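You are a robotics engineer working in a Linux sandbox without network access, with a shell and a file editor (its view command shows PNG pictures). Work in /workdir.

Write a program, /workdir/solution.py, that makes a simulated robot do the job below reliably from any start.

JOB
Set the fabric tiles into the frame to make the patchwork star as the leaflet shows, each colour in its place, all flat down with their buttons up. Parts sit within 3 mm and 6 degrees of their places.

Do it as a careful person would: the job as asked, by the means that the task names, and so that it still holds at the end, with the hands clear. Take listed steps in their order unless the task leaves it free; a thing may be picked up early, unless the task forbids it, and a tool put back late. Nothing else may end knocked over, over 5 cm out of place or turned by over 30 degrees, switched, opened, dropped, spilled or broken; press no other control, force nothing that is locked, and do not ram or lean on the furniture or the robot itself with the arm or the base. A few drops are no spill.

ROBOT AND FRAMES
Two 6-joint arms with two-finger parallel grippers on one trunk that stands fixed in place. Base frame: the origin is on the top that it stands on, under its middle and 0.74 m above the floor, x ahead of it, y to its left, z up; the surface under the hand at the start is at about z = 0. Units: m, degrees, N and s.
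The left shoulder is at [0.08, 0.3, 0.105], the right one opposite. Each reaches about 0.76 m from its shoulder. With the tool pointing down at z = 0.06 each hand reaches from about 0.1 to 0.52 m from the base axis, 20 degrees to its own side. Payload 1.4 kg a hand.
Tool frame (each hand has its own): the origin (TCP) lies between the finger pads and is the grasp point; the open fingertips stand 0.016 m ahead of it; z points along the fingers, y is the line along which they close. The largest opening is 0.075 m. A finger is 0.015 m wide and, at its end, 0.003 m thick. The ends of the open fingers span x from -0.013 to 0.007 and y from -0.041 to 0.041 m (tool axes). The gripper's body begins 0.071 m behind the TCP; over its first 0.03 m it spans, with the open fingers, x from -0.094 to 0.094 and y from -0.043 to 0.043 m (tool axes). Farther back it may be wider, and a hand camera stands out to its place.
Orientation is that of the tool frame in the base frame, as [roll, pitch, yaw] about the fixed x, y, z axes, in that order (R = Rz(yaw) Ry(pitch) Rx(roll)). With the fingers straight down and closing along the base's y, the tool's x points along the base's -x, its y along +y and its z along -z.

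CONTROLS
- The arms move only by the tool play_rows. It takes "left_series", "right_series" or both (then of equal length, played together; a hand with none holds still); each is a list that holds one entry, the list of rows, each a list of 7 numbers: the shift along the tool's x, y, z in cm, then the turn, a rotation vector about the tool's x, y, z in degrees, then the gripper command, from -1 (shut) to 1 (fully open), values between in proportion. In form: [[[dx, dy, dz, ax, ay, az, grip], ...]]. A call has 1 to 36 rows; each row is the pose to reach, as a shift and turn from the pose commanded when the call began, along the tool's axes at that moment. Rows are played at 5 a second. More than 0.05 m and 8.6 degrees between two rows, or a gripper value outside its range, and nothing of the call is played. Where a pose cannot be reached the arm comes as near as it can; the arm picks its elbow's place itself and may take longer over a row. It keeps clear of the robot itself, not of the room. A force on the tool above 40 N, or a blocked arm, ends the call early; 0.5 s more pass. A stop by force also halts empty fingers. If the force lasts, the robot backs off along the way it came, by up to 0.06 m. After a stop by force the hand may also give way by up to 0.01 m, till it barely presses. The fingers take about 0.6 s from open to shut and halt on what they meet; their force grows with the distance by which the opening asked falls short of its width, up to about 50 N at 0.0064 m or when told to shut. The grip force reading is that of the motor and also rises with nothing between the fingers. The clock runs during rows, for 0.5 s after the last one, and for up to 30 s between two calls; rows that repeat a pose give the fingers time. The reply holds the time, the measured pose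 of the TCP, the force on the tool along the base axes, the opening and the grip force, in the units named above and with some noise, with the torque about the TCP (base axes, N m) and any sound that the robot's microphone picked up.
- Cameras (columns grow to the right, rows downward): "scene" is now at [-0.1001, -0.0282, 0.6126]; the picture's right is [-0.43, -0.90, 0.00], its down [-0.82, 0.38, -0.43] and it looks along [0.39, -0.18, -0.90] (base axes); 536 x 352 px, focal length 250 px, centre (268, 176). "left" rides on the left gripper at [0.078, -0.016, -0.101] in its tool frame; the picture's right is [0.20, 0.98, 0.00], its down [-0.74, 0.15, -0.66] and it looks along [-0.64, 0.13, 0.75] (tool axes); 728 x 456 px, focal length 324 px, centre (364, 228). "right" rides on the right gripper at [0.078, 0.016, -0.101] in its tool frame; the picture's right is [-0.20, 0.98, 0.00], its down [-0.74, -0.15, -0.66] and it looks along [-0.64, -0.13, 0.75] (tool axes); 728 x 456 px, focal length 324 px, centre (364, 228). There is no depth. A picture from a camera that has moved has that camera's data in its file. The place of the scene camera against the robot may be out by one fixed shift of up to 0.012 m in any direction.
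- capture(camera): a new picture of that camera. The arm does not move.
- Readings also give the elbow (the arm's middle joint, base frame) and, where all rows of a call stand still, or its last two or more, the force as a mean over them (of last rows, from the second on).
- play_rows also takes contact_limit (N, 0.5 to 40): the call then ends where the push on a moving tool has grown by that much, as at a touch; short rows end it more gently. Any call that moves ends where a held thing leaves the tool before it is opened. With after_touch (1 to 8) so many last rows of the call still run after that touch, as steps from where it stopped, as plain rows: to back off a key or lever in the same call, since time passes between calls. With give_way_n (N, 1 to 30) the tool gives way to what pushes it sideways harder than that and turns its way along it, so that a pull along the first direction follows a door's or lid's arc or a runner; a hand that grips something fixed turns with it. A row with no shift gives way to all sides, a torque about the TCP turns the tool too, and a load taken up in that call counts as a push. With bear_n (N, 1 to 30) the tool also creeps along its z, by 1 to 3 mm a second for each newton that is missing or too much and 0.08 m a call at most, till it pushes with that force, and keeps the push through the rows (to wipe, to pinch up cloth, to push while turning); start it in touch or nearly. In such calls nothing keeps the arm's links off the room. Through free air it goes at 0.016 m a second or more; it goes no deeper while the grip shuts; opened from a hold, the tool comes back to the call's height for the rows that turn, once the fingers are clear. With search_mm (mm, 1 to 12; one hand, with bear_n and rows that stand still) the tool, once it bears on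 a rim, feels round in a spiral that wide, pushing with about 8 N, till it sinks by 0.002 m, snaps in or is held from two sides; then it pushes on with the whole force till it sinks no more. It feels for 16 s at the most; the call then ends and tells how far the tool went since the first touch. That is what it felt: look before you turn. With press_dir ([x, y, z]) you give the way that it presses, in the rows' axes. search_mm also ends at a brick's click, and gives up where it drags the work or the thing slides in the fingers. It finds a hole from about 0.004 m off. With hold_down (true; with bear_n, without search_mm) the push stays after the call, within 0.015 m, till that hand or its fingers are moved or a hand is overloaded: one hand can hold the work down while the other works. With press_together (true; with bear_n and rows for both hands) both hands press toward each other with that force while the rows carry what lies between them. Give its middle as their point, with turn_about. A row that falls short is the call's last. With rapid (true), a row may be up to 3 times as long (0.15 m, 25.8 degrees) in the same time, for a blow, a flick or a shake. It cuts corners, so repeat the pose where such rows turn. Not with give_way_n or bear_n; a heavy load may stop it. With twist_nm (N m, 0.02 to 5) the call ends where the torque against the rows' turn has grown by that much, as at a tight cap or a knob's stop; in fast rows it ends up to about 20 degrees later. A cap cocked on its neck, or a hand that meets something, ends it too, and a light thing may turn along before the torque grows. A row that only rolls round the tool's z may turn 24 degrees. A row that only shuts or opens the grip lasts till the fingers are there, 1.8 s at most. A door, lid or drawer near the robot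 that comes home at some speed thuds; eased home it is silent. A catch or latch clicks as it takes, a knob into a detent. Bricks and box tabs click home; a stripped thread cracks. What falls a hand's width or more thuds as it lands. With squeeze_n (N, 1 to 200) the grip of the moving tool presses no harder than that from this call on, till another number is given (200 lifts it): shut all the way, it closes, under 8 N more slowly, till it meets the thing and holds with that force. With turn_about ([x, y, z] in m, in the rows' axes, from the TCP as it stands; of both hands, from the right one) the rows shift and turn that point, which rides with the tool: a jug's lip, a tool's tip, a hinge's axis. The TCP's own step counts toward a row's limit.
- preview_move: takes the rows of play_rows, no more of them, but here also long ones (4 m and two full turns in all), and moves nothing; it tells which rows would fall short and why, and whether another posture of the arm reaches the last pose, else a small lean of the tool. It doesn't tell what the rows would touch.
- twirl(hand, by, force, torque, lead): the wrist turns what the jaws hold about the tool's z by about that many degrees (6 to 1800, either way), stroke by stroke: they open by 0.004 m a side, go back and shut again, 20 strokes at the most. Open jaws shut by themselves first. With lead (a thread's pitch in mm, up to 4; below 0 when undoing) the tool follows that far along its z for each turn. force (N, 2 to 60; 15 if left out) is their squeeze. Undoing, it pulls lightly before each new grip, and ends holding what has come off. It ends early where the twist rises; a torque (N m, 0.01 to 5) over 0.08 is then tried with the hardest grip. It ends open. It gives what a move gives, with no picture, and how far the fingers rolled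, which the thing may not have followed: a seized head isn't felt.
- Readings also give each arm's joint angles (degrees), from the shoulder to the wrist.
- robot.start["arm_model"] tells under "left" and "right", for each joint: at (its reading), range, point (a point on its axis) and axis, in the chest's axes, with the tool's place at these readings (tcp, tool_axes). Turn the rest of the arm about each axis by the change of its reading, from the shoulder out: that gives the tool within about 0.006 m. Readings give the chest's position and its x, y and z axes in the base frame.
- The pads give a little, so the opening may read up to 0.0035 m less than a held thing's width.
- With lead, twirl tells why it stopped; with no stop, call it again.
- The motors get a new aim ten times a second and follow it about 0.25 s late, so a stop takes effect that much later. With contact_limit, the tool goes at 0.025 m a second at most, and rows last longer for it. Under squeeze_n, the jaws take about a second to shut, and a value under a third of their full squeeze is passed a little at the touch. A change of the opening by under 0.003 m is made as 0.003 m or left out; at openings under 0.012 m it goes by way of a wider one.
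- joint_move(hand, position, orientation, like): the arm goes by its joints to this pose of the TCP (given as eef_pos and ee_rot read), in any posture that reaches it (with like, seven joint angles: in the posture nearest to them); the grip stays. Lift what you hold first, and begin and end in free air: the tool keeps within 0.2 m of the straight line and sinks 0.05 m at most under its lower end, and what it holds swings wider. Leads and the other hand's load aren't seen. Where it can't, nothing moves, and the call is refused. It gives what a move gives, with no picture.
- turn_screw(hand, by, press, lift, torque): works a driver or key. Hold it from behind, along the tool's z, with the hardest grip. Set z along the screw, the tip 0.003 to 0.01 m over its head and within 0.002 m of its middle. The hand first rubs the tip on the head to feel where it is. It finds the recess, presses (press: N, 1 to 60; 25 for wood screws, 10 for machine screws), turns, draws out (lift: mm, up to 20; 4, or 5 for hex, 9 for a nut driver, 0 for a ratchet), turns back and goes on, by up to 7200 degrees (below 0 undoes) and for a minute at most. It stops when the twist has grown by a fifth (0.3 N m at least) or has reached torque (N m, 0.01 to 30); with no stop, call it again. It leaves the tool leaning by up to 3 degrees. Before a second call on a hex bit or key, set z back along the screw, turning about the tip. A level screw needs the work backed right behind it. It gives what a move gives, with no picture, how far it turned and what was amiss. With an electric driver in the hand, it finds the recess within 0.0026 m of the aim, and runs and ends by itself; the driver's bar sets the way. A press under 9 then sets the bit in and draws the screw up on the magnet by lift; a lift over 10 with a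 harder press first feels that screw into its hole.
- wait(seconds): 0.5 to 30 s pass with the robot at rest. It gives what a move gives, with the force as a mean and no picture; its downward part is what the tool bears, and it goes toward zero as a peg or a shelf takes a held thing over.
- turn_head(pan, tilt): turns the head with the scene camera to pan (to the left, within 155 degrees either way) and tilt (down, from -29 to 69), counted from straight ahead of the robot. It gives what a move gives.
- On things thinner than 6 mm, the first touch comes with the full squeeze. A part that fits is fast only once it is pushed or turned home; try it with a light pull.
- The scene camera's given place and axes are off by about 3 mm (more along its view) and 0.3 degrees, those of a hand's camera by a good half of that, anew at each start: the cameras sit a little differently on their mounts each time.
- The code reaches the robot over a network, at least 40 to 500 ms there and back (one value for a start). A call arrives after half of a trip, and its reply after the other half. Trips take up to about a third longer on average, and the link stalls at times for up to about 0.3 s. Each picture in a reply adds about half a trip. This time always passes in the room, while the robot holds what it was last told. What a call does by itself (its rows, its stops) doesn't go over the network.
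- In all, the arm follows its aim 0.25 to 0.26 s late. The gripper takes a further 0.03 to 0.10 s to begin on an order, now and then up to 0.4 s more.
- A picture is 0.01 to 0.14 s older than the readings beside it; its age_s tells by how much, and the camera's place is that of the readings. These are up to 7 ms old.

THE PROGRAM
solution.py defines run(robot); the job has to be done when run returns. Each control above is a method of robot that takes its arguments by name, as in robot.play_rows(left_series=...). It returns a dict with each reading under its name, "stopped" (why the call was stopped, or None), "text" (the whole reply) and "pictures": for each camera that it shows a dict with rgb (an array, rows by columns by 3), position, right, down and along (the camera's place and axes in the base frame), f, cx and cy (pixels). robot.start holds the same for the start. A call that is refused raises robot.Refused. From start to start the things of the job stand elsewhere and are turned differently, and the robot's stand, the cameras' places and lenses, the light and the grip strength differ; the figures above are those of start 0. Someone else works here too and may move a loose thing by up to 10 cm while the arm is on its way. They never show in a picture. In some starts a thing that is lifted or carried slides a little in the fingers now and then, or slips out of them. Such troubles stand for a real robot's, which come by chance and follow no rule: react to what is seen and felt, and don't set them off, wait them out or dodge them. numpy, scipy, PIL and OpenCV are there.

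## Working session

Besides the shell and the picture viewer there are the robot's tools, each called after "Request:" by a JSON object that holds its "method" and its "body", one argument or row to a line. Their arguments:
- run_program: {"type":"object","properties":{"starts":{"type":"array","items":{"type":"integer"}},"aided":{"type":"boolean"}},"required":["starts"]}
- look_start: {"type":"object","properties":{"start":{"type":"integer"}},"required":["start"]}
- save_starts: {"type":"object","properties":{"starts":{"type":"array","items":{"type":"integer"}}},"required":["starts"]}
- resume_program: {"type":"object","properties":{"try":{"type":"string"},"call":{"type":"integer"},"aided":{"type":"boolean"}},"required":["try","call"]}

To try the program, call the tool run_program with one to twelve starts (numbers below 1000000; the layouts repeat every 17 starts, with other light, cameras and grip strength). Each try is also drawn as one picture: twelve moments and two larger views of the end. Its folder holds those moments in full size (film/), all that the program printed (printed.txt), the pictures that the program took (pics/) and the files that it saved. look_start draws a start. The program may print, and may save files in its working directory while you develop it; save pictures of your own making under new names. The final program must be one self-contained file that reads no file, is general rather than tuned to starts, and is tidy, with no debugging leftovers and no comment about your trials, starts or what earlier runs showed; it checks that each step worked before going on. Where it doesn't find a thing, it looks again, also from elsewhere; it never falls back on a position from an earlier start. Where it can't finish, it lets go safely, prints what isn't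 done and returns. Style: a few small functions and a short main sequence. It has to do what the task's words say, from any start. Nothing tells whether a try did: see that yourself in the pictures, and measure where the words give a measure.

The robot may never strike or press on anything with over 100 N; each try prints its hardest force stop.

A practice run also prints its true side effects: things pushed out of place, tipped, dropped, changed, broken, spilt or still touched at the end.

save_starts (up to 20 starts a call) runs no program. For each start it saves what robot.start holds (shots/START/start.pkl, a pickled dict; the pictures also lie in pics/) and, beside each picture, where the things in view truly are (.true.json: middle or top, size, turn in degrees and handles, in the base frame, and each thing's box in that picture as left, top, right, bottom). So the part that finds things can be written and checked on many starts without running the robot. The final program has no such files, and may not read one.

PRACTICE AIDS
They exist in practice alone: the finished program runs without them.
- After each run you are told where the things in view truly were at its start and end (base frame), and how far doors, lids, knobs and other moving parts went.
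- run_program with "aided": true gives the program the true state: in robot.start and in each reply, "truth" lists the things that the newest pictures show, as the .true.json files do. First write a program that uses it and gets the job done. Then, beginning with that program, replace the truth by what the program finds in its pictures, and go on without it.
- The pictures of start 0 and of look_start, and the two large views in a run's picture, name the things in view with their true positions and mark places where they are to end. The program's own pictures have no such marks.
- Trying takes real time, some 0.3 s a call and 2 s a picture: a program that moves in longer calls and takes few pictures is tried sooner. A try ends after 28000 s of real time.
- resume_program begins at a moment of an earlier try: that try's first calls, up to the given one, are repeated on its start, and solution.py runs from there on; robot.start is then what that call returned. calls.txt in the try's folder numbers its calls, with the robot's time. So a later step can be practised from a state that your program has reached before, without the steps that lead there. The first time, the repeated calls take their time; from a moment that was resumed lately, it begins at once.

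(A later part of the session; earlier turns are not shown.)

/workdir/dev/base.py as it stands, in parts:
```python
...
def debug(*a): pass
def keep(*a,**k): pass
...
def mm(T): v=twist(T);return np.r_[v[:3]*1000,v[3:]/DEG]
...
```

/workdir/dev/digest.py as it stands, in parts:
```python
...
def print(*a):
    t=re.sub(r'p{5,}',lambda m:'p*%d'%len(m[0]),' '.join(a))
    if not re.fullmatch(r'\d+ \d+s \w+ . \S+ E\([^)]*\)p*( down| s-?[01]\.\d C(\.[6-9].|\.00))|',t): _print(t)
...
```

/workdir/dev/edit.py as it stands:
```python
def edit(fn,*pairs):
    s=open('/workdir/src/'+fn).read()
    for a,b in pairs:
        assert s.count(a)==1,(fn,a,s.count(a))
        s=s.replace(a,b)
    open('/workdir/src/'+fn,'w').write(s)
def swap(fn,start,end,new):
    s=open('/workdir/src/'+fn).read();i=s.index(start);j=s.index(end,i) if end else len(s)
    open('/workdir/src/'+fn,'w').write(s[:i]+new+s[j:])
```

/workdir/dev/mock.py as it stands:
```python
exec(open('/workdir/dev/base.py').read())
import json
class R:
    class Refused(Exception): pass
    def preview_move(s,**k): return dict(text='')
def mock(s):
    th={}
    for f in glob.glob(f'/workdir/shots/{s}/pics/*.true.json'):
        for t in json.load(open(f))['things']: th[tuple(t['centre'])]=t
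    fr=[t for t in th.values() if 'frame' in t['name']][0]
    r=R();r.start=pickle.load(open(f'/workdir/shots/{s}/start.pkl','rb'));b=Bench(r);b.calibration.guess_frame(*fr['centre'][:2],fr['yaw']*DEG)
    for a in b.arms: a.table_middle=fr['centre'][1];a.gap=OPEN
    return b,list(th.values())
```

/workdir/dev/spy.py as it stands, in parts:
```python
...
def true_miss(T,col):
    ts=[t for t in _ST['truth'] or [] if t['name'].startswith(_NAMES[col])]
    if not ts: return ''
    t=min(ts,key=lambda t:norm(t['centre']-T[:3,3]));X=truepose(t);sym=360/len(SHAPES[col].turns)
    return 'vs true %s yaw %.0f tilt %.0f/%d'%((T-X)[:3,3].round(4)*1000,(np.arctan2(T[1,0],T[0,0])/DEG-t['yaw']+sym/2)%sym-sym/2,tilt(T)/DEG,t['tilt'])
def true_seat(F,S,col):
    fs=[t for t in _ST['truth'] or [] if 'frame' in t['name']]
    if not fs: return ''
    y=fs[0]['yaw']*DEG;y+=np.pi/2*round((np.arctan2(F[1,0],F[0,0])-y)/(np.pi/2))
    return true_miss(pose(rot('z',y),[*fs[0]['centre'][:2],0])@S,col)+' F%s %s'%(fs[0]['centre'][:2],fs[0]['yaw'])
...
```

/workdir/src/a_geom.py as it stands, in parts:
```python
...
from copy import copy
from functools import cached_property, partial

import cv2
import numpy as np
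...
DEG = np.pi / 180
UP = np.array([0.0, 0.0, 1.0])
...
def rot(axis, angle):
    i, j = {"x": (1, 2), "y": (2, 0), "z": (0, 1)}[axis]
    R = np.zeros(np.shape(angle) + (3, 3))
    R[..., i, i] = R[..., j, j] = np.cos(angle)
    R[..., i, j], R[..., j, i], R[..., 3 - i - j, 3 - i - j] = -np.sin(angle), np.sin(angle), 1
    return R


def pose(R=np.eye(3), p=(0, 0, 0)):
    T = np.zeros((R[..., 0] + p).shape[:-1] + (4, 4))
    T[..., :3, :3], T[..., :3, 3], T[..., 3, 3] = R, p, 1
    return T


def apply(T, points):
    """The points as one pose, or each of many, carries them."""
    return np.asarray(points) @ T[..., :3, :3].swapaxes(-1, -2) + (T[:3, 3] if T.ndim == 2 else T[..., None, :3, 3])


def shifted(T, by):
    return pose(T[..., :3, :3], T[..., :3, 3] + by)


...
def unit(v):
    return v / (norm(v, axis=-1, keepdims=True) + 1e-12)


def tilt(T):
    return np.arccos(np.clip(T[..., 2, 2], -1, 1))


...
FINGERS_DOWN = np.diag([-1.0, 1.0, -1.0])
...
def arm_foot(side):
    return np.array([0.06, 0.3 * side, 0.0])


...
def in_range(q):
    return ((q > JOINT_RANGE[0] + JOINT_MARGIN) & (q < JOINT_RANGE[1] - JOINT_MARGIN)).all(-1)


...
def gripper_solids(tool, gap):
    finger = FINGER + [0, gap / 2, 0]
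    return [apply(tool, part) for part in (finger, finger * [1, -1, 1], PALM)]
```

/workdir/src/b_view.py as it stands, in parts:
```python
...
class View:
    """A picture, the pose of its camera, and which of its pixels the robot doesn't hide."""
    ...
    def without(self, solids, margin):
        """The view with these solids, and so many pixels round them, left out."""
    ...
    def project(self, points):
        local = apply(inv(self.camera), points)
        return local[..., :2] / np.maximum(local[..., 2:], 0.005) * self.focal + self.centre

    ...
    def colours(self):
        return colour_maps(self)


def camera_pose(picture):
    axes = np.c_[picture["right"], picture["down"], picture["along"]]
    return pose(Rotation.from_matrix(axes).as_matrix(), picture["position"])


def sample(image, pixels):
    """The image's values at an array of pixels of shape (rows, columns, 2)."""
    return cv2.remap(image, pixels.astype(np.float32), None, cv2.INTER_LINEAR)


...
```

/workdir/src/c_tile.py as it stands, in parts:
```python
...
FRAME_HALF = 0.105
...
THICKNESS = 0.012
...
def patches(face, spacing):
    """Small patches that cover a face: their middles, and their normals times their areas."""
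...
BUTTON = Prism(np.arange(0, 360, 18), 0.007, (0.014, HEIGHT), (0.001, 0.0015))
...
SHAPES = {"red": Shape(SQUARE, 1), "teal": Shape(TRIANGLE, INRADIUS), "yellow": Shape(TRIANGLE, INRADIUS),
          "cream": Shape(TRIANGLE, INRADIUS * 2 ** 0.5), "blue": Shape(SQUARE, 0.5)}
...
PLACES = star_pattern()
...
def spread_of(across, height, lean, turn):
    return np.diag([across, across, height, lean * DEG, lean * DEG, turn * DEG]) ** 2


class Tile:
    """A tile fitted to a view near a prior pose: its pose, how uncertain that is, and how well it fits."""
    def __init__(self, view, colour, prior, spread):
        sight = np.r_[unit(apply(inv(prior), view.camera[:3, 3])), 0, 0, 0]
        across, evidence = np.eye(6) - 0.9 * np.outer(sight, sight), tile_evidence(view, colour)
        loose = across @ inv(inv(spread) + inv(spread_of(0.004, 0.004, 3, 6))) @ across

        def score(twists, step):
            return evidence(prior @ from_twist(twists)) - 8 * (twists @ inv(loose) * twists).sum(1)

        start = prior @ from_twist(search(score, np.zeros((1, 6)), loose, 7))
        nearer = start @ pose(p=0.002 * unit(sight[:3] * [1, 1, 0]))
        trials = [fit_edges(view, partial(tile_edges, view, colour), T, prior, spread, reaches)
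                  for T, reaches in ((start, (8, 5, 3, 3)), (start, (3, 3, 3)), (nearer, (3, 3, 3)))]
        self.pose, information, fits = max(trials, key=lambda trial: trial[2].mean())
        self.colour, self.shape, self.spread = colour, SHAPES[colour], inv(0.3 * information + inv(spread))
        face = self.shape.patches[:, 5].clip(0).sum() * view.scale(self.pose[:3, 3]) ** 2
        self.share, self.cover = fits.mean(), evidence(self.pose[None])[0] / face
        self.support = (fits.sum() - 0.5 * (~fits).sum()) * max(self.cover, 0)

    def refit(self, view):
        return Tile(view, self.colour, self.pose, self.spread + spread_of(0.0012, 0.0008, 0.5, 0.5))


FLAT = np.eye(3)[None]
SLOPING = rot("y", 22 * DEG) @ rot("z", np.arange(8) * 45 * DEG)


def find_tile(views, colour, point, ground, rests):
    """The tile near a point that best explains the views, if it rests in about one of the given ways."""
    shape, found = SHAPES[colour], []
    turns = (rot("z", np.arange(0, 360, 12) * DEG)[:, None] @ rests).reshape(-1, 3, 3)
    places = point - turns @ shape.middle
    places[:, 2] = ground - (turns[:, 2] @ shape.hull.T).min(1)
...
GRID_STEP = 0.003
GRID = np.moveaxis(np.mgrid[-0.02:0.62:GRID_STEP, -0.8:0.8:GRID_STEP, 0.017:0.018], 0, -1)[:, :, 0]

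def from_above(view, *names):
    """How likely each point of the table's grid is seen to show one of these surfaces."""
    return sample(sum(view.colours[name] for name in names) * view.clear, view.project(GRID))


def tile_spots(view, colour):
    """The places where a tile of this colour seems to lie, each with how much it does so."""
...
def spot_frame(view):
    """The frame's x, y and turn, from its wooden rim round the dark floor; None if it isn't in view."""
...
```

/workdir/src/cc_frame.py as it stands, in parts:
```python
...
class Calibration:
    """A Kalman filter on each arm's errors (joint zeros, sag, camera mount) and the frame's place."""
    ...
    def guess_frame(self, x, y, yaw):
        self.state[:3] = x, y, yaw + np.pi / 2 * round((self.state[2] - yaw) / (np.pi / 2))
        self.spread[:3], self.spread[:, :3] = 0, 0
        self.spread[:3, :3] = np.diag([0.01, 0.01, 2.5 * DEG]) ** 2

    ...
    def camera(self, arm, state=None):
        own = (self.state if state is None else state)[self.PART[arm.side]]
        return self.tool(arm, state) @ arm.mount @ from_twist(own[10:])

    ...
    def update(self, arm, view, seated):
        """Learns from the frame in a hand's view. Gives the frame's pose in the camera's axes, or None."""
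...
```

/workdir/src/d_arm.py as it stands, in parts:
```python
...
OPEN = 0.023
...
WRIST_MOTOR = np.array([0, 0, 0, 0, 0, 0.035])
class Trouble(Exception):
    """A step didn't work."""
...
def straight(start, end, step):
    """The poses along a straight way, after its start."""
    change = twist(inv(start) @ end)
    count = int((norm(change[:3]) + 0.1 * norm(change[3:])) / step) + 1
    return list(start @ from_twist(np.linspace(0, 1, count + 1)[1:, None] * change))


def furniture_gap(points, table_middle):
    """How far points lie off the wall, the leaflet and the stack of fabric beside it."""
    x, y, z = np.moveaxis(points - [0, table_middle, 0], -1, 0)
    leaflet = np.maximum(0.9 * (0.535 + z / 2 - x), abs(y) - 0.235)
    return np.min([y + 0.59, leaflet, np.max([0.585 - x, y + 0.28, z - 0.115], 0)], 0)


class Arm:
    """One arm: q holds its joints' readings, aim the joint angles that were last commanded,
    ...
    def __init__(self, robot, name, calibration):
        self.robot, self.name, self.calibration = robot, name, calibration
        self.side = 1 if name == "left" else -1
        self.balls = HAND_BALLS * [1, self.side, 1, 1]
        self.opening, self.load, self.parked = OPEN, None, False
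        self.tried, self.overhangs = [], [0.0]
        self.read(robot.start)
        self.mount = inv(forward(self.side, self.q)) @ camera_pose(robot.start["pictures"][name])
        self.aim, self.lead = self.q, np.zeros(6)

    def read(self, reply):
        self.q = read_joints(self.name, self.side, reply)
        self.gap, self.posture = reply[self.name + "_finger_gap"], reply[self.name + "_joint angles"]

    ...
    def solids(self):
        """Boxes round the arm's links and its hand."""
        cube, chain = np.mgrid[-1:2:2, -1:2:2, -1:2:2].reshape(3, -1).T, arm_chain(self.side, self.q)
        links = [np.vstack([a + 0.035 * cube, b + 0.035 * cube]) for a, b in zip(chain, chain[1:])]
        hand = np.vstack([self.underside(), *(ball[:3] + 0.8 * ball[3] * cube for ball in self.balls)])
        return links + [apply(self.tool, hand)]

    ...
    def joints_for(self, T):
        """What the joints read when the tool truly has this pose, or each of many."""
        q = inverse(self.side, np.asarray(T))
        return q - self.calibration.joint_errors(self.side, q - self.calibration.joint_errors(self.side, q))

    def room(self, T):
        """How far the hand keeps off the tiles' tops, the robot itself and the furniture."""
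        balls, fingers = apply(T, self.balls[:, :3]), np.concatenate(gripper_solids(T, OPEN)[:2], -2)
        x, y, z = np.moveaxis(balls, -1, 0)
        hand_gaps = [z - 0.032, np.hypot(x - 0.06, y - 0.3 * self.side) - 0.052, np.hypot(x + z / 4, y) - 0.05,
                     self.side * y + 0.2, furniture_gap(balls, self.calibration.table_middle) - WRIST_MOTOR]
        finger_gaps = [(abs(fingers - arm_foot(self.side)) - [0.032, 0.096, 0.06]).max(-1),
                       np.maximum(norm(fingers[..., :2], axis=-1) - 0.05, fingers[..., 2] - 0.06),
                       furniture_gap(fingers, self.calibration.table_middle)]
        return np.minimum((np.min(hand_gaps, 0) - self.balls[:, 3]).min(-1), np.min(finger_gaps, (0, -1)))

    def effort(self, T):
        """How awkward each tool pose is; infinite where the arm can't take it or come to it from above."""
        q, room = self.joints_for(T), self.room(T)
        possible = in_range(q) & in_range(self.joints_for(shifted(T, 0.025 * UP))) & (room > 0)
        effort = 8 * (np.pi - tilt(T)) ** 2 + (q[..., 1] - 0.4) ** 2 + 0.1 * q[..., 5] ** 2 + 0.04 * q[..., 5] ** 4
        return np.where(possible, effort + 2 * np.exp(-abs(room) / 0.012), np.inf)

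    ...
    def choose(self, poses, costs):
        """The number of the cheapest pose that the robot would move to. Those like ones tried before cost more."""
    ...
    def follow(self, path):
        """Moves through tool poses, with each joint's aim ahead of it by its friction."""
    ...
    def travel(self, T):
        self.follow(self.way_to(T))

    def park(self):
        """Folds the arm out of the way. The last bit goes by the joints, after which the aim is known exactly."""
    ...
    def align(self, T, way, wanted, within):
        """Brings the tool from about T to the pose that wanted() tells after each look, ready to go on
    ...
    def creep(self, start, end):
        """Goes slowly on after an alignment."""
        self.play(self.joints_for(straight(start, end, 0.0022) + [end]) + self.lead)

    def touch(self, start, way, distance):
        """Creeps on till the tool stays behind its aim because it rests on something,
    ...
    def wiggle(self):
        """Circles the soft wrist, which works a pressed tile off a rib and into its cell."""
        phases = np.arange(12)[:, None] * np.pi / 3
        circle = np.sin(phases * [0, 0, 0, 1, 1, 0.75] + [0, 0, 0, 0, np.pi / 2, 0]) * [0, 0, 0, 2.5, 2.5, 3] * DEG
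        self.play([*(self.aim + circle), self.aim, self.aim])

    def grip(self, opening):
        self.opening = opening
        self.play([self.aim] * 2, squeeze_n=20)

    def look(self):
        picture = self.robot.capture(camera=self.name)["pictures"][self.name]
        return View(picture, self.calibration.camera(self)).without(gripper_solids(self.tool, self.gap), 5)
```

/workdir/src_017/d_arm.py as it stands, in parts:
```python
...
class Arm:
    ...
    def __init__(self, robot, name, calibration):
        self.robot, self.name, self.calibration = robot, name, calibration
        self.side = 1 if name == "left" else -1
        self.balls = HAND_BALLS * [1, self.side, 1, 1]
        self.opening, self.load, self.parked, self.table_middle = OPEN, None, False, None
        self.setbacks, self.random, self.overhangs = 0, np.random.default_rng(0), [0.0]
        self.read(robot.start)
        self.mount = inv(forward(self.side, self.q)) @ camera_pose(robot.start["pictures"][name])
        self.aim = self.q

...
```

```bash
cd /workdir && python3 - <<'E'
exec(open('dev/edit.py').read())
edit('d_arm.py',('self.opening, self.load, self.parked = OPEN, None, False','self.opening, self.load, self.parked, self.table_middle = OPEN, None, False, None'),
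('furniture_gap(balls, self.calibration.table_middle)','furniture_gap(balls, self.table_middle)'),
('furniture_gap(fingers, self.calibration.table_middle)','furniture_gap(fingers, self.table_middle)'),
('''beside it."""
''','''beside it."""
    if table_middle is None:
        return np.full(points.shape[:-1], np.inf)
'''))
E
cat > src/e_job.py <<'E'
# ---------------------------------------------------------------- the workbench

class Bench:
    """The arms and what is known of the table: the frame, its filled places, and where loose tiles were seen."""

    def __init__(self, robot):
        self.robot, self.calibration = robot, Calibration()
        self.arms = [Arm(robot, name, self.calibration) for name in ("left", "right")]
        self.filled, self.frame_known, self.leads = set(), False, {colour: [] for colour in PLACES}

    def places(self, colour, filled=False):
        """The colour's open (or filled) places by their numbers, as poses of a tile."""
        return {k: self.calibration.frame() @ place for k, place in enumerate(PLACES[colour])
                if ((colour, k) in self.filled) == filled}

    def clear_for(self, arm):
        for other in self.arms:
            if other is not arm:
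                other.park()

    def overview(self):
        self.clear_for(None)
        picture = self.robot.capture(camera="scene")["pictures"]["scene"]
        view = View(picture, camera_pose(picture)).without([solid for arm in self.arms for solid in arm.solids()], 1)
        keep("scene", view)
        return view

    def see_frame(self, arm, view):
        """Learns from the frame in a hand's view, and gives its pose as it stands in that view."""
        seen = self.calibration.update(arm, view, [(colour, PLACES[colour][k]) for colour, k in sorted(self.filled)])
        if seen is None:
            keep("lost", view, F=self.calibration.frame())
            self.frame_known = False
            raise Trouble("the frame isn't where it was")
        return view.camera @ seen


def find_frame(bench):
    """Finds the frame from the head, then measures it, and both arms' errors, with the hands' cameras."""
    if bench.frame_known:
        return
    for pan in (0, -25, 25):
        bench.robot.turn_head(pan=pan, tilt=58)
        found = spot_frame(bench.overview())
        if found:
            break
    else:
        raise Trouble("the frame isn't in view")
    x, y, yaw = found
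    debug("spot_frame", found, _M)
    bench.robot.turn_head(pan=float(np.arctan2(y, 0.4) / DEG), tilt=58)
    bench.calibration.guess_frame(x, y, yaw)
    for arm in bench.arms:
        arm.table_middle = y if arm.table_middle is None else arm.table_middle
    for arm in sorted(bench.arms, key=lambda arm: -arm.side * y):
        bench.clear_for(arm)
        for turn, lean in ((0, 0), (-80, 0), (0, 20), (80, 0), (30, -15)):
            view = look_at(arm, bench.calibration.frame()[:3, 3], turn, lean, height=0.1, slant=36)
            bench.see_frame(arm, view)
            keep("frame", view, F=bench.calibration.frame())
    bench.frame_known = True


# ---------------------------------------------------------------- planning

PINCH = np.array([-0.002, 0.0, 0.011])
FINGERTIP = np.array([[0.005, 0, 0.018], [-0.003, 0, 0.018], [-0.014, 0, 0.003]])
HOVER = 0.017
STANDOFF = 0.0035


def grasp(turn, lean):
    """The tool's pose, in a tile's axes, when it holds the button with its fingertips on the fabric."""
    R = rot("z", turn) @ rot("y", -lean) @ FINGERS_DOWN
    height = THICKNESS - (R[..., 2, :] @ (FINGERTIP - PINCH).T).min(-1)
    return pose(R, height[..., None] * UP - R @ PINCH)


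GRASPS = grasp(*np.mgrid[0:360:15, -80:86:5].reshape(2, -1) * DEG)


def viewpoints(arm, point, turn, lean, height, slant):
    """Tool poses that see a point so many degrees off the tool's axis, ahead of the fingers,
    and how far each is from having it in the middle with the wanted turn and lean."""
    way = point - arm_foot(arm.side)
    wish = grasp(np.arctan2(way[1], way[0]) + turn * DEG, lean * DEG)
    turns, leans, aside = np.mgrid[0:360:15, -20:41:10, -0.9:1:0.3].reshape(3, -1)
    R = grasp(turns * DEG, leans * DEG)[:, :3, :3]
    eyes, sights = R @ arm.mount[:3, 3], R @ [-np.tan(slant * DEG), 0, 1] + aside[:, None] * R[:, :, 1]
    distances = (height + eyes[:, 2] - point[2]) / np.maximum(-sights[:, 2], 0.1)
    poses = pose(R, point - distances[:, None] * sights - eyes)
    costs = norm(R - wish[:3, :3], axis=(1, 2)) ** 2 + 3 * aside ** 2 + 0.02 * arm.joints_for(poses)[:, 5] ** 2
    return poses, np.where(in_range(arm.joints_for(poses)) & (arm.room(poses) > 0.02), costs, np.inf)


def look_at(arm, point, turn=0, lean=0, height=0.08, slant=18):
    poses, costs = viewpoints(arm, point, turn, lean, height, slant)
    arm.opening = OPEN
    arm.travel(poses[arm.choose(poses, costs)])
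    return arm.look()


def seats(bench, colour):
    """Each open place of the colour in each turn that fits: the places' numbers, and the tile's poses in the frame."""
    options = [(k, PLACES[colour][k] @ turn) for k in bench.places(colour) for turn in SHAPES[colour].turns]
    return [k for k, _ in options], np.array([seat for _, seat in options])


def seating_efforts(bench, arm, colour, holds):
    """The effort of each seat with each way to hold the tile. A hand that leans much can't see the cell."""
    tools = bench.calibration.frame() @ seats(bench, colour)[1][:, None] @ holds
    return np.where((tilt(tools) > 157 * DEG) & (tools[..., 2, 0] < 0.2), arm.effort(tools), np.inf)


def grasp_efforts(bench, arm, colour, T):
    """For each grasp, the effort of picking a tile up and seating it, or of setting it down on the way.
    Fingers that close across a narrow tile may catch its edge, and neither may come down on the table."""
    shape, tips = SHAPES[colour], np.concatenate(gripper_solids(T @ GRASPS, OPEN)[:2], -2)
    across = 1.5 * (GRASPS[:, :3, 1] @ shape.planes[0, :3]) ** 4 * (shape.planes[0, 3] < OPEN / 2)
    across[tips[..., 2].min(1) < apply(T, shape.hull)[:, 2].min()] = np.inf
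    seating = seating_efforts(bench, arm, colour, GRASPS).min(0)
    return arm.effort(T @ GRASPS) + across + np.minimum(seating, 6 + 10 * (np.pi - tilt(GRASPS)) ** 2)


# ---------------------------------------------------------------- finding tiles

# Where a hand looks round its foot: azimuth, reach, and the hand's turn.
SWEEP = [(0, 0.42, 0), (35, 0.44, 0), (70, 0.36, 0), (90, 0.2, 80), (35, 0.16, 80), (-20, 0.16, 80), (-75, 0.18, 80),
         (-40, 0.4, 0)]


def loose_spots(bench, view, colour):
    """Where loose tiles of the colour seem to lie on the table, the likeliest first."""
    seated = [apply(place, SHAPES[colour].middle) for place in bench.places(colour, filled=True).values()]
    middle = bench.arms[0].table_middle
    return [spot for _, spot in sorted(tile_spots(view, colour), key=lambda found: -found[0])
            if spot[0] > 0 and spot[1] < middle + 0.6 and furniture_gap(spot, middle) > 0.02
            and all(norm(spot - post) > 0.055 for post in (arm_foot(1), arm_foot(-1), 0))
            and all(norm((spot - other)[:2]) > 0.025 for other in seated)]


def survey(bench):
    """Yields views of the whole table: first the head's, then the hands'."""
    yield bench.overview()
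    for arm in sorted(bench.arms, key=lambda arm: -arm.side * arm.table_middle):
        for azimuth, reach, turn in SWEEP:
            point = arm_foot(arm.side) + reach * rot("z", arm.side * azimuth * DEG)[:, 0]
            point[1] = np.clip(point[1], arm.table_middle - 0.52, arm.table_middle + 0.52)
            with suppress(Trouble):
                bench.clear_for(arm)
                view = look_at(arm, point, arm.side * turn, lean=10, height=0.14)
                keep("sweep", view)
                yield view


def sightings(bench, colour):
    """Yields places to look for a tile of the colour, and notes those of the other colours for later."""
    for view in chain(survey(bench), survey(bench)):
        for other, leads in bench.leads.items():
            leads += [spot for spot in loose_spots(bench, view, other) if all(norm(spot - lead) > 0.03 for lead in leads)
                      and norm((spot - view.camera[:3, 3])[:2]) < 1.5 * view.camera[2, 3]]
        while bench.leads[colour]:
            yield bench.leads[colour].pop(0)


def measure(bench, arm, colour, spot, view):
    """The tile at a spot, from one view if that is plain, else from three; None if there is none."""
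    in_frame = abs(apply(inv(bench.calibration.frame()), spot)[:2]).max() < FRAME_HALF
    views, ground = [view], 0.013 if in_frame else 0.005
    tiles = [find_tile(views, colour, spot, ground, FLAT)]
    if tiles[0].share < 0.78 or tiles[0].support < 12 or not tiles[0].level:
        views += [look_at(arm, spot, turn, lean=10) for turn in (-60, 60)]
        tiles = [find_tile(views, colour, spot, ground, rests) for rests in (FLAT, SLOPING)]
        if max(tile.share for tile in tiles) < 0.75:
            tiles.append(find_tile(views, colour, spot, ground, SHAPES[colour].tipped))
    tile = tiles[np.argmax([tile.support * 0.9 ** k for k, tile in enumerate(tiles)])]
    debug("examine", ["%d %.2f %.2f %d" % (t.support, t.share, t.cover, tilt(t.pose) / DEG) for t in tiles], true_miss(tile.pose, colour))
    for view in views: keep("examine", view, col=colour, T=tile.pose, spot=spot)
    return tile if tile.share > 0.5 and tile.support > 4 else None


def examine(bench, arm, colour, spot):
    """The loose tile of the colour at or near a spot, as the arm's camera sees it; None if there is none."""
    for _ in range(2):
        view = look_at(arm, spot)
        nearest = min(loose_spots(bench, view, colour), key=lambda other: norm(other - spot), default=None)
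        if nearest is None or norm(nearest - spot) > 0.15:
            keep("none", view, col=colour, T=pose(p=spot))
            return None
        spot, moved = nearest, norm(nearest - spot)
        if moved < 0.025:
            break
    bench.leads[colour] = [lead for lead in bench.leads[colour] if norm(lead - spot) > 0.03]
    tile = measure(bench, arm, colour, spot, view)
    seated = bench.places(colour, filled=True).values()
    return tile if tile and all(norm((tile.pose - place)[:2, 3]) > 0.008 for place in seated) else None


# ---------------------------------------------------------------- picking tiles up
# How far a tile may be shifted and turned in the fingers, along and about the tool's axes.

FRESH_GRIP = np.r_[0.003, 0.0015, 0.0002, np.array([0.3, 0.4, 4]) * DEG]
CARRIED_GRIP = np.r_[0.0006, 0.0005, 0.0004, np.array([0.3, 0.7, 2]) * DEG]
SLIPPED_GRIP = np.r_[0.002, 0.0005, 0.003, np.array([0.5, 6, 8]) * DEG]


def see_load(arm, view, looseness):
    """The held tile as a view shows it."""
    colour, held = arm.load
    turned = np.kron(np.eye(2), held[:3, :3].T)
    turned[:3, 3:] = held[:3, :3].T @ np.cross(held[:3, 3] - PINCH, np.eye(3))
    tile = Tile(view, colour, arm.tool @ held, turned @ np.diag(looseness) ** 2 @ turned.T)
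    debug("load %.2f %.2f %d" % (tile.share, tile.cover, tile.support), mm(inv(arm.tool) @ tile.pose @ inv(held) @ pose(p=PINCH))[:3] - PINCH * 1000, mm(inv(arm.tool) @ tile.pose @ inv(held))[3:], arm.gap)
    return tile


def let_go(arm, opening=0.027):
    arm.grip(opening)
    arm.load = None
    arm.follow(straight(arm.tool, arm.tool @ pose(p=-0.02 * UP), 0.007))


def line_up(arm, tile, hold, way, distance):
    """Lines the hand up with a grasp, so far short of it. Gives the tool's pose and the tile as last seen."""
    def wanted():
        nonlocal tile
        view = arm.look()
        tile = tile.refit(view)
        debug("refit %.2f %.2f" % (tile.share, tile.cover), true_miss(tile.pose, tile.colour))
        keep("refit", view, col=tile.colour, T=tile.pose)
        if not tile.seen:
            raise Trouble("the tile isn't where it was")
        return shifted(tile.resting @ hold, -distance * way)

    arm.opening = OPEN
    return arm.align(shifted(tile.resting @ hold, -(distance + 0.006) * way), way, wanted, 0.002), tile


def pinch_on_fabric(arm, tile, hold):
    """Sets the fingertips down on the fabric and shuts them. Gives the tile's pose in the tool's axes.
    A tile that is felt at another height than it seemed to have lies elsewhere on the line of sight."""
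    jaws = (tile.resting @ hold)[:3, 1]
    way = unit(jaws * jaws[2] - UP)
    for _ in range(2):
        start, tile = line_up(arm, tile, hold, way, HOVER)
        sight = (tile.pose - arm.calibration.camera(arm))[:3, 3]
        early = HOVER - arm.touch(start, way, HOVER)
        tile.pose = shifted(tile.pose, -early * sight / (sight @ way))
        tile.spread = spread_of(0.001, 0.0003, 1, 2)
        if abs(early) < 0.0048:
            break
    arm.grip(0)
    return tile


def pinch_in_air(arm, tile, hold):
    """Moves the fingers along their own axis to the button, and shuts them without touching anything else."""
    start, tile = line_up(arm, tile, hold, (tile.resting @ hold)[:3, 2], 2 * HOVER if tile.tipped else HOVER)
    arm.creep(start, tile.resting @ hold)
    debug("reached", mm(inv(tile.resting @ hold) @ arm.tool))
    arm.grip(0)
    return tile


def pick_up(bench, arm, tile):
    """Takes a tile by its button. The fingers keep off the fabric if it is tipped over, or if they caught its edge."""
    hold = GRASPS[arm.choose(tile.resting @ GRASPS, grasp_efforts(bench, arm, tile.colour, tile.resting))]
    debug("grasp", np.arctan2(-hold[2, 0], -hold[2, 2]) / DEG, arm.joints_for(tile.pose @ hold) / DEG, arm.room(tile.resting @ hold), np.arctan2(hold[0, 1], -hold[1, 1]) / DEG - 45)
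    if not tile.tipped:
        tile = pinch_on_fabric(arm, tile, hold)
        if arm.gap > 0.017:
            keep("missed", arm.look(), col=tile.colour, T=tile.pose)
            let_go(arm, 0.036)
    if arm.opening > 0:
        hold = shifted(hold, STANDOFF * UP)
        tile = pinch_in_air(arm, tile, hold)
    if not 0.009 < arm.gap < 0.017:
        keep("missed", arm.look(), col=tile.colour, T=tile.pose)
        raise Trouble("the fingers missed the button")
    ahead = (inv(arm.tool) @ tile.resting - inv(hold))[0, 3]
    arm.load = tile.colour, shifted(inv(hold), [0.5 * ahead, 0, np.median(arm.overhangs)])
    view = arm.look()
    held = see_load(arm, view, SLIPPED_GRIP if tile.tipped else FRESH_GRIP * [1, 1, 1, 1, 1 if tile.level else 4, 1])
    keep("shut", view, col=tile.colour, T=held.pose, tool=arm.tool, prior=arm.load[1], level=tile.level, side=arm.side, ahead=ahead)
    arm.load = tile.colour, inv(arm.tool) @ held.pose
    if not tile.tipped and not -0.009 < apply(arm.load[1], BUTTON.corners.mean(0))[0] < 0.0035:
        arm.load = None
        raise Trouble("the fingers hold only the button's rim")


# ---------------------------------------------------------------- putting tiles down

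def seat_tile(bench, arm, seat):
    """Lines the held tile up over its cell and lowers it in, till it is felt to rest on the frame's floor."""
    colour, held = arm.load
    depth = held[2, 3]

    def wanted():
        nonlocal held
        view, tool = arm.look(), arm.tool
        tile, slipped = see_load(arm, view, CARRIED_GRIP), see_load(arm, view, SLIPPED_GRIP)
        if slipped.share > tile.share + 0.2:
            debug("SLIPPED")
            tile, arm.load = slipped, (colour, inv(tool) @ slipped.pose)
        keep("over", view, col=colour, T=tile.pose, tool=tool, F=bench.calibration.frame(), S=seat, prior=arm.load[1], side=arm.side)
        if not tile.seen:
            raise Trouble("the tile isn't in the hand as it was")
        held = inv(tool) @ tile.pose
        frame = bench.see_frame(arm, view.without([apply(tile.pose, tile.shape.hull)], 4))
        return arm.tool @ inv(tool) @ shifted(frame @ seat, HOVER * UP) @ inv(held)

    for _ in range(2):
        above = shifted(bench.calibration.frame() @ seat, (HOVER + 0.007) * UP) @ inv(held)
        above = arm.align(above, -UP, wanted, 0.0012)
        if arm.touch(above, -UP, HOVER) < HOVER - 0.002:
            debug("unwiggled %.1f" % (((above - arm.tool)[2, 3] - HOVER) * 1000))
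            arm.wiggle()
        short = HOVER - (above - arm.tool)[2, 3]
        debug("sunk %.1f" % (-short * 1000), true_seat(bench.calibration.frame(), seat, colour))
        if abs(short) < 0.004:
            arm.overhangs.append(np.median(arm.overhangs) + held[2, 3] - depth + short)
            break
    let_go(arm)


def resting_poses(bench, arm):
    """Tool poses that would lay the held tile on a free spot, and the cost of each."""
    colour, held = arm.load
    shape, view = SHAPES[colour], bench.overview()
    inland = (GRID[..., 0] > 0.08) & (GRID[..., 0] < 0.53) & (abs(GRID[..., 1] - arm.table_middle) < 0.52)
    rooms = [cv2.distanceTransform(np.uint8(inland & (cv2.medianBlur(from_above(view, name), 3) > 0.4)), cv2.DIST_L2, 5)
             for name in ("wood", "board")]
    spots = (GRID * [1, 1, 0] + (rooms[1] > 0)[..., None] * 0.008 * UP)[::4, ::4].reshape(-1, 3)
    spare = np.maximum(*rooms)[::4, ::4].ravel() * GRID_STEP - shape.radius
    goals = np.array([place[:3, 3] for place in bench.places(colour).values()])
    taker = min((arm_foot(side) for side in (1, -1)), key=lambda foot: norm(goals - foot, axis=1).min())
    costs = np.exp((0.025 - spare) / 0.008) + sum(((norm(spots - foot, axis=1) - 0.32) / 0.12) ** 4
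                                                  for foot in (taker, arm_foot(arm.side)))
    best, tools = np.argsort(costs)[:60], pose(GRASPS[tilt(GRASPS) > 130 * DEG][:, :3, :3])
    tools = tools[np.argsort(tilt(tools @ held))[:240]]
    tools = shifted(tools, -(tools @ held)[:, :3, 3] * [1, 1, 0] - apply(tools @ held, shape.hull)[..., 2:].min(1) * UP)
    poses = shifted(tools, spots[best, None])
    return poses.reshape(-1, 4, 4), (costs[best, None] + arm.effort(poses) + 30 * tilt(tools @ held) ** 2).ravel()


def set_down(bench, arm):
    """Lays the held tile on a free spot from where an arm can take it to its place. Gives that spot."""
    poses, costs = resting_poses(bench, arm)
    above = shifted(poses[arm.choose(poses, costs)], HOVER * UP)
    debug("set down", costs.min(), above[:3, 3], tilt(above @ arm.load[1]) / DEG)
    arm.touch(arm.align(above, -UP, lambda: above, 0.004), -UP, HOVER - 0.005)
    spot = apply(arm.tool @ arm.load[1], SHAPES[arm.load[0]].middle)
    let_go(arm, 0.032)
    return spot


# ---------------------------------------------------------------- checking

def check_place(bench, arm, colour, k):
    """Looks whether the tile lies flat in its place. If not, opens the place again and gives where to look."""
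    spot = apply(bench.calibration.frame() @ PLACES[colour][k], SHAPES[colour].middle)
    view = look_at(arm, spot, arm.q[5] / DEG, lean=10)
    place = bench.see_frame(arm, view) @ PLACES[colour][k]
    tile = Tile(view, colour, place, spread_of(0.003, 0.0003, 5, 5))
    debug("CHECK %.2f %.2f %d" % (tile.share, tile.cover, tile.support), mm(inv(place) @ tile.pose), true_seat(bench.calibration.frame(), PLACES[colour][k], colour))
    keep("check", view, col=colour, T=tile.pose, F=bench.calibration.frame(), S=PLACES[colour][k], place=place)
    if tile.share < 0.45 or not tile.seen:
        tile = measure(bench, arm, colour, spot, view)
    floor = view.project(apply(place, SHAPES[colour].patches[:, :3] * [0.7, 0.7, 1]))
    if tile.lies_at(place) if tile else sample(view.colours["floor"], floor[None]).mean() < 0.5:
        return None
    bench.filled.remove((colour, k))
    return spot


def inspect(bench):
    """Looks the whole frame over, and takes a closer look at every tile that doesn't plainly lie in its place."""
    middle = bench.calibration.frame()[:3, 3]
    arm = min(bench.arms, key=lambda arm: norm(middle - arm_foot(arm.side)))
    bench.clear_for(arm)
    view = look_at(arm, middle, lean=10, height=0.12, slant=5)
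    frame = bench.see_frame(arm, view)
    keep("inspect", view, F=frame)
    for colour, k in sorted(bench.filled):
        tile = Tile(view, colour, frame @ PLACES[colour][k], spread_of(0.003, 0.0003, 5, 5))
        debug("inspect %s %d %.2f %.2f" % (colour, k, tile.share, tile.cover), mm(inv(frame @ PLACES[colour][k]) @ tile.pose))
        if not (tile.cover > 0.2 and tile.lies_at(frame @ PLACES[colour][k])):
            spot = check_place(bench, arm, colour, k)
            bench.leads[colour] += [] if spot is None else [spot]


# ---------------------------------------------------------------- the job

def advance(bench, arm, colour, spot):
    """Moves the tile at a spot one stage toward its place. Gives where it lies then, or None when that is all."""
    tile = examine(bench, arm, colour, spot)
    if tile is None:
        return None
    k = next((k for k, place in bench.places(colour).items() if tile.level and tile.lies_at(place)), None)
    if k is None:
        pick_up(bench, arm, tile)
        efforts = seating_efforts(bench, arm, colour, inv(arm.load[1]))
        if efforts.min() > 7:
            return set_down(bench, arm)
        k, seat = (options[efforts.argmin()] for options in seats(bench, colour))
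        debug("seat", k, efforts.min(), arm.joints_for(bench.calibration.frame() @ seat @ inv(arm.load[1])) / DEG)
        seat_tile(bench, arm, seat)
    bench.filled.add((colour, k))
    return check_place(bench, arm, colour, k)


def recover(bench, arm, spot):
    """Gets the arm back to rest with empty fingers. Gives where the tile it worked on should be."""
    for _ in range(3 if arm.load else 0):
        with suppress(Trouble):
            spot = arm.tool[:3, 3] * [1, 1, 0] + THICKNESS * UP
            arm.grip(0)
            if arm.gap > 0.009:
                spot = set_down(bench, arm)
            break
    if not arm.parked:
        with suppress(Trouble):
            let_go(arm, 0.036)
    arm.load = None
    arm.park()
    return spot


def bring_home(bench, colour, spot):
    """Works at the tile near a spot till it is in a place, isn't found, or has failed too often."""
    count = len(bench.filled)
    for _ in range(7):
        lying = pose(p=spot * [1, 1, 0.3])
        arm = min(bench.arms, key=lambda arm: min(grasp_efforts(bench, arm, colour, lying).min(), 99)
                  + norm(spot - arm_foot(arm.side)) + 0.3 * sum(norm(T[:3, 3] - spot) < 0.15 for T in arm.tried))
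        debug("=====", colour, arm.name, spot)
        try:
            find_frame(bench)
            bench.clear_for(arm)
            spot = advance(bench, arm, colour, spot)
        except Trouble as trouble:
            debug("TROUBLE", trouble)
            spot = recover(bench, arm, spot)
        if spot is None or not bench.places(colour):
            break
    if len(bench.filled) > count:
        for arm in bench.arms:
            arm.tried.clear()


def set_colour(bench, colour):
    spots = sightings(bench, colour)
    while bench.places(colour) and (spot := next(spots, None)) is not None:
        bring_home(bench, colour, spot)


def missing_tiles(bench):
    return ", ".join(f"{len(bench.places(colour))} {colour}" for colour in PLACES if bench.places(colour))


def run(robot):
    bench = Bench(robot)
    for _ in range(3):
        with suppress(Trouble):
            find_frame(bench)
            for colour in PLACES:
                set_colour(bench, colour)
            inspect(bench)
            if not missing_tiles(bench):
                break
    bench.clear_for(None)
    print(f"Tiles not in place: {missing_tiles(bench)}." if missing_tiles(bench) else "The star is complete.")
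E
python3 - <<'E'
exec(open('dev/edit.py').read())
edit('a_geom.py',('import cached_property, partial\n','import cached_property, partial\nfrom itertools import chain\n'))
edit('c_tile.py',('''max(self.cover, 0)

''','''max(self.cover, 0)
        self.seen = self.cover > 0.1 or self.share > 0.6 and self.cover > -0.1
        self.level, self.tipped = tilt(self.pose) < 5 * DEG, tilt(self.pose) > 55 * DEG

    @property
    def resting(self):
        """The pose, without a tilt that is too small to be believed."""
        T = self.pose
        return pose(rot("z", np.arctan2(T[1, 0], T[0, 0])), T[:3, 3] + THICKNESS * (T[:3, 2] - UP)) if self.level else T

    def lies_at(self, place):
        corners = self.shape.hull
        return norm(apply(inv(place) @ self.pose @ self.shape.turns, corners) - corners, axis=2).max(1).min() < 0.005

'''),('np.mgrid[-0.02:0.62:GRID_STEP','np.mgrid[-0.03:0.62:GRID_STEP'))
edit('e_job.py',("Gives the tile's pose in the tool's axes.\n    A tile that is felt","Gives the tile as it was felt:\n    one that is met"),("at another height than it seemed to have lies","at another height than it seemed to have lies"))
E
OMP_NUM_THREADS=1 timeout 500 python3 - <<'E'
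exec(open('/workdir/dev/mock.py').read())
b,th=mock(12);sh=SHAPES['teal']
for tl in (90,109):
  for way in (45,180):
    print('tilt',tl,'side',way)
    for p in ((.19,-.39),(.175,-.07),(.3,-.45),(.45,-.5),(.51,-.55),(.1,-.1),(.4,.1),(.15,-.32)):
        out=[]
        for yaw in range(0,360,30):
            R=rot('z',yaw*DEG)@rot('y',tl*DEG)@rot('z',-way*DEG);T=pose(R,(*p,-(sh.hull@R[2]).min()))
            es=[grasp_efforts(b,a,'teal',T) for a in b.arms];e=min(es,key=lambda e:e.min());h=GRASPS[e.argmin()]
            out.append('%4.0f'%(np.arctan2(-h[2,0],-h[2,2])/DEG) if np.isfinite(e.min()) else '   .')
        print(p,''.join(out))
E
```

```text
tilt 90 side 45
(0.19, -0.39)   60  60  60 -60 -60   . -60 -60  60  60  60  60
(0.175, -0.07)   60 -60 -60 -60 -60 -60 -60 -60 -60 -60 -60  60
(0.3, -0.45)   70  60 -60 -60 -60 -60 -60 -60  60  60  70  70
(0.45, -0.5)    .  75 -60 -60 -60 -60 -60 -60 -60  65  85   .
(0.51, -0.55)    .   .   . -60 -60 -60 -60 -60 -60   .   .   .
(0.1, -0.1)   60 -60 -60 -60  85   . -60 -60 -60 -80 -60 -60
(0.4, 0.1)   80  65 -60 -60 -60 -60 -60 -60 -60 -60 -60 -65
(0.15, -0.32)   60  60  65  65   .   .   .   .  60  60  60  60
tilt 90 side 180
(0.19, -0.39)   60  60  60 -60 -60   . -60  60  60  60  60  60
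(0.175, -0.07)   60 -60 -60 -60 -60 -60 -60 -60 -60 -60 -60  60
(0.3, -0.45)   70  60 -60 -60 -60 -60 -60 -60  60  60  65  70
(0.45, -0.5)    .  75 -60 -60 -60 -60 -60 -60 -60  65  85   .
(0.51, -0.55)    .   .   . -60 -60 -60 -60 -60 -60   .   .   .
(0.1, -0.1)   60 -60 -60 -60  85   . -60 -60 -60 -80 -60 -60
(0.4, 0.1)   80  65 -60 -60 -60 -60 -60 -60 -60 -60 -60 -65
(0.15, -0.32)   60  60  65  65   .   .   .   .  60  60  60  60
tilt 109 side 45
(0.19, -0.39)   80  80  80  80   .   .   .  80  80  80  80  80
(0.175, -0.07)   80  80  85  85  80  85  85  80   .   .  80  80
(0.3, -0.45)   85  80  80  80   .   .   .  80  80  80  85   .
(0.45, -0.5)    .   .  85  80   .   .   .  80  80  85   .   .
(0.51, -0.55)    .   .   .   .   .   .   .  80  85   .   .   .
(0.1, -0.1)   80  80  80  80   .   .  85  80   .   .  80  80
(0.4, 0.1)    .  85  80  80   .  85   .  80  80  85  80   .
(0.15, -0.32)   80  85  85  85   .   .   .   .  85  80  80  80
tilt 109 side 180
(0.19, -0.39)   80  80  80  80   .   .   .  80  80  80  80  80
(0.175, -0.07)   80  80  85  85  80  85  85  80   .   .  80  80
(0.3, -0.45)   85  80  80  80   .   .   .  80  80  80  85   .
(0.45, -0.5)    .   .  85  80   .   .   .  80  80  85   .   .
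(0.51, -0.55)    .   .   .   .   .   .   .  80  85   .   .   .
(0.1, -0.1)   80  80  80  80   .   .  85  80   .   .  80  80
(0.4, 0.1)    .  85  80  80   .  85   .  80  80  85  80   .
(0.15, -0.32)   80  85  85  85   .   .   .   .  85  80  80  80
```

```bash
cd /workdir && python3 - <<'E'
exec(open('dev/edit.py').read())
edit('d_arm.py',('''        """How far the hand keeps off the tiles' tops, the robot itself and the furniture."""''','''        """How far the hand keeps off the boards, the frame, the robot itself and the furniture."""'''),
('''        hand_gaps = [z - 0.032, np.hypot(x - 0.06, y - 0.3 * self.side) - 0.052, np.hypot(x + z / 4, y) - 0.05,
                     self.side * y + 0.2, furniture_gap(balls, self.table_middle) - WRIST_MOTOR]
''','''        beside_frame = abs(apply(inv(self.calibration.frame()), balls)[..., :2]).max(-1) - FRAME_HALF
        hand_gaps = [z - 0.014, np.maximum(z - 0.034, beside_frame), np.hypot(x + z / 4, y) - 0.05,
                     np.hypot(x - 0.06, y - 0.3 * self.side) - 0.052, self.side * y + 0.2,
                     furniture_gap(balls, self.table_middle) - WRIST_MOTOR]
'''))
edit('e_job.py',('[-0.014, 0, 0.003]])','[-0.014, 0, 0.003], [0.003, 0, -0.006]])'),('-80:86:5','-85:111:5'),
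('[:, 2].min()] = np.inf','[:, 2].min() - 0.002] = np.inf'))
E
cat > /tmp/t2.py <<'E'
exec(open('/workdir/dev/mock.py').read())
b,th=mock(12);sh=SHAPES['teal'];print(b.calibration.state[:3])
for tl in (90,109):
  for way in (45,):
    print('tilt',tl,'side',way)
    for p in ((.19,-.39),(.175,-.07),(.3,-.45),(.45,-.5),(.51,-.55),(.1,-.1),(.4,.1),(.15,-.32)):
        out=[]
        for yaw in range(0,360,30):
            R=rot('z',yaw*DEG)@rot('y',tl*DEG)@rot('z',-way*DEG);T=pose(R,(*p,-(sh.hull@R[2]).min()))
            es=[grasp_efforts(b,a,'teal',T) for a in b.arms];e=min(es,key=lambda e:e.min());h=GRASPS[e.argmin()]
            out.append('%4.0f'%(np.arctan2(-h[2,0],-h[2,2])/DEG) if np.isfinite(e.min()) else '   .')
        print(p,''.join(out))
t=time.time();grasp_efforts(b,b.arms[0],'blue',T);print(time.time()-t)
E
OMP_NUM_THREADS=1 timeout 500 python3 /tmp/t2.py
```

```text
[ 0.27 -0.22 -0.05]
tilt 90 side 45
(0.19, -0.39)   50  60  60 -60 -65   . -50  50  55  55  55  55
(0.175, -0.07)   55 -55 -55 -55 -55  60 -55 -55 -55 -60 -60 -60
(0.3, -0.45)   65  55 -55 -60 -60 -55 -55 -55  55  60  65  70
(0.45, -0.5)   90  75  55 -55 -60 -55 -55 -55  55  65  80  95
(0.51, -0.55)    . 100  75 -50 -55 -55 -55 -55 -55  75  95 110
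(0.1, -0.1)   60  55 -55 -55 -70 -85 -55 -55 -55 -70 -60 -60
(0.4, 0.1)   75  60  55 -55 -55 -55 -55 -55 -55 -55 -55 -65
(0.15, -0.32)   60  60  65 -65  60 -80   . -70  55  55  55  50
tilt 109 side 45
(0.19, -0.39)   70  80  85 -80 -85   .  95  70  70  70  70  70
(0.175, -0.07)   75  70 -70 -70 -70  80 -70 -70 -70 -80 -80 -80
(0.3, -0.45)   80  75 -80 -80 -80 -70 -70 -70  70  75  80  90
(0.45, -0.5)    .  95  75 -70 -80 -70 -70 -70  70  85 100 110
(0.51, -0.55)    .   . 110   . -70 -70 -70 -70  75 105   .   .
(0.1, -0.1)  -80  70 -70 -70 100 110 -70  70 -70   . -80 -80
(0.4, 0.1)   95  75  70 -70 -70 -70 -70 -70 -70 -70 -70  90
(0.15, -0.32)   80  90  90  90   .   .   .   .  75  70  70  70
0.10912322998046875
```

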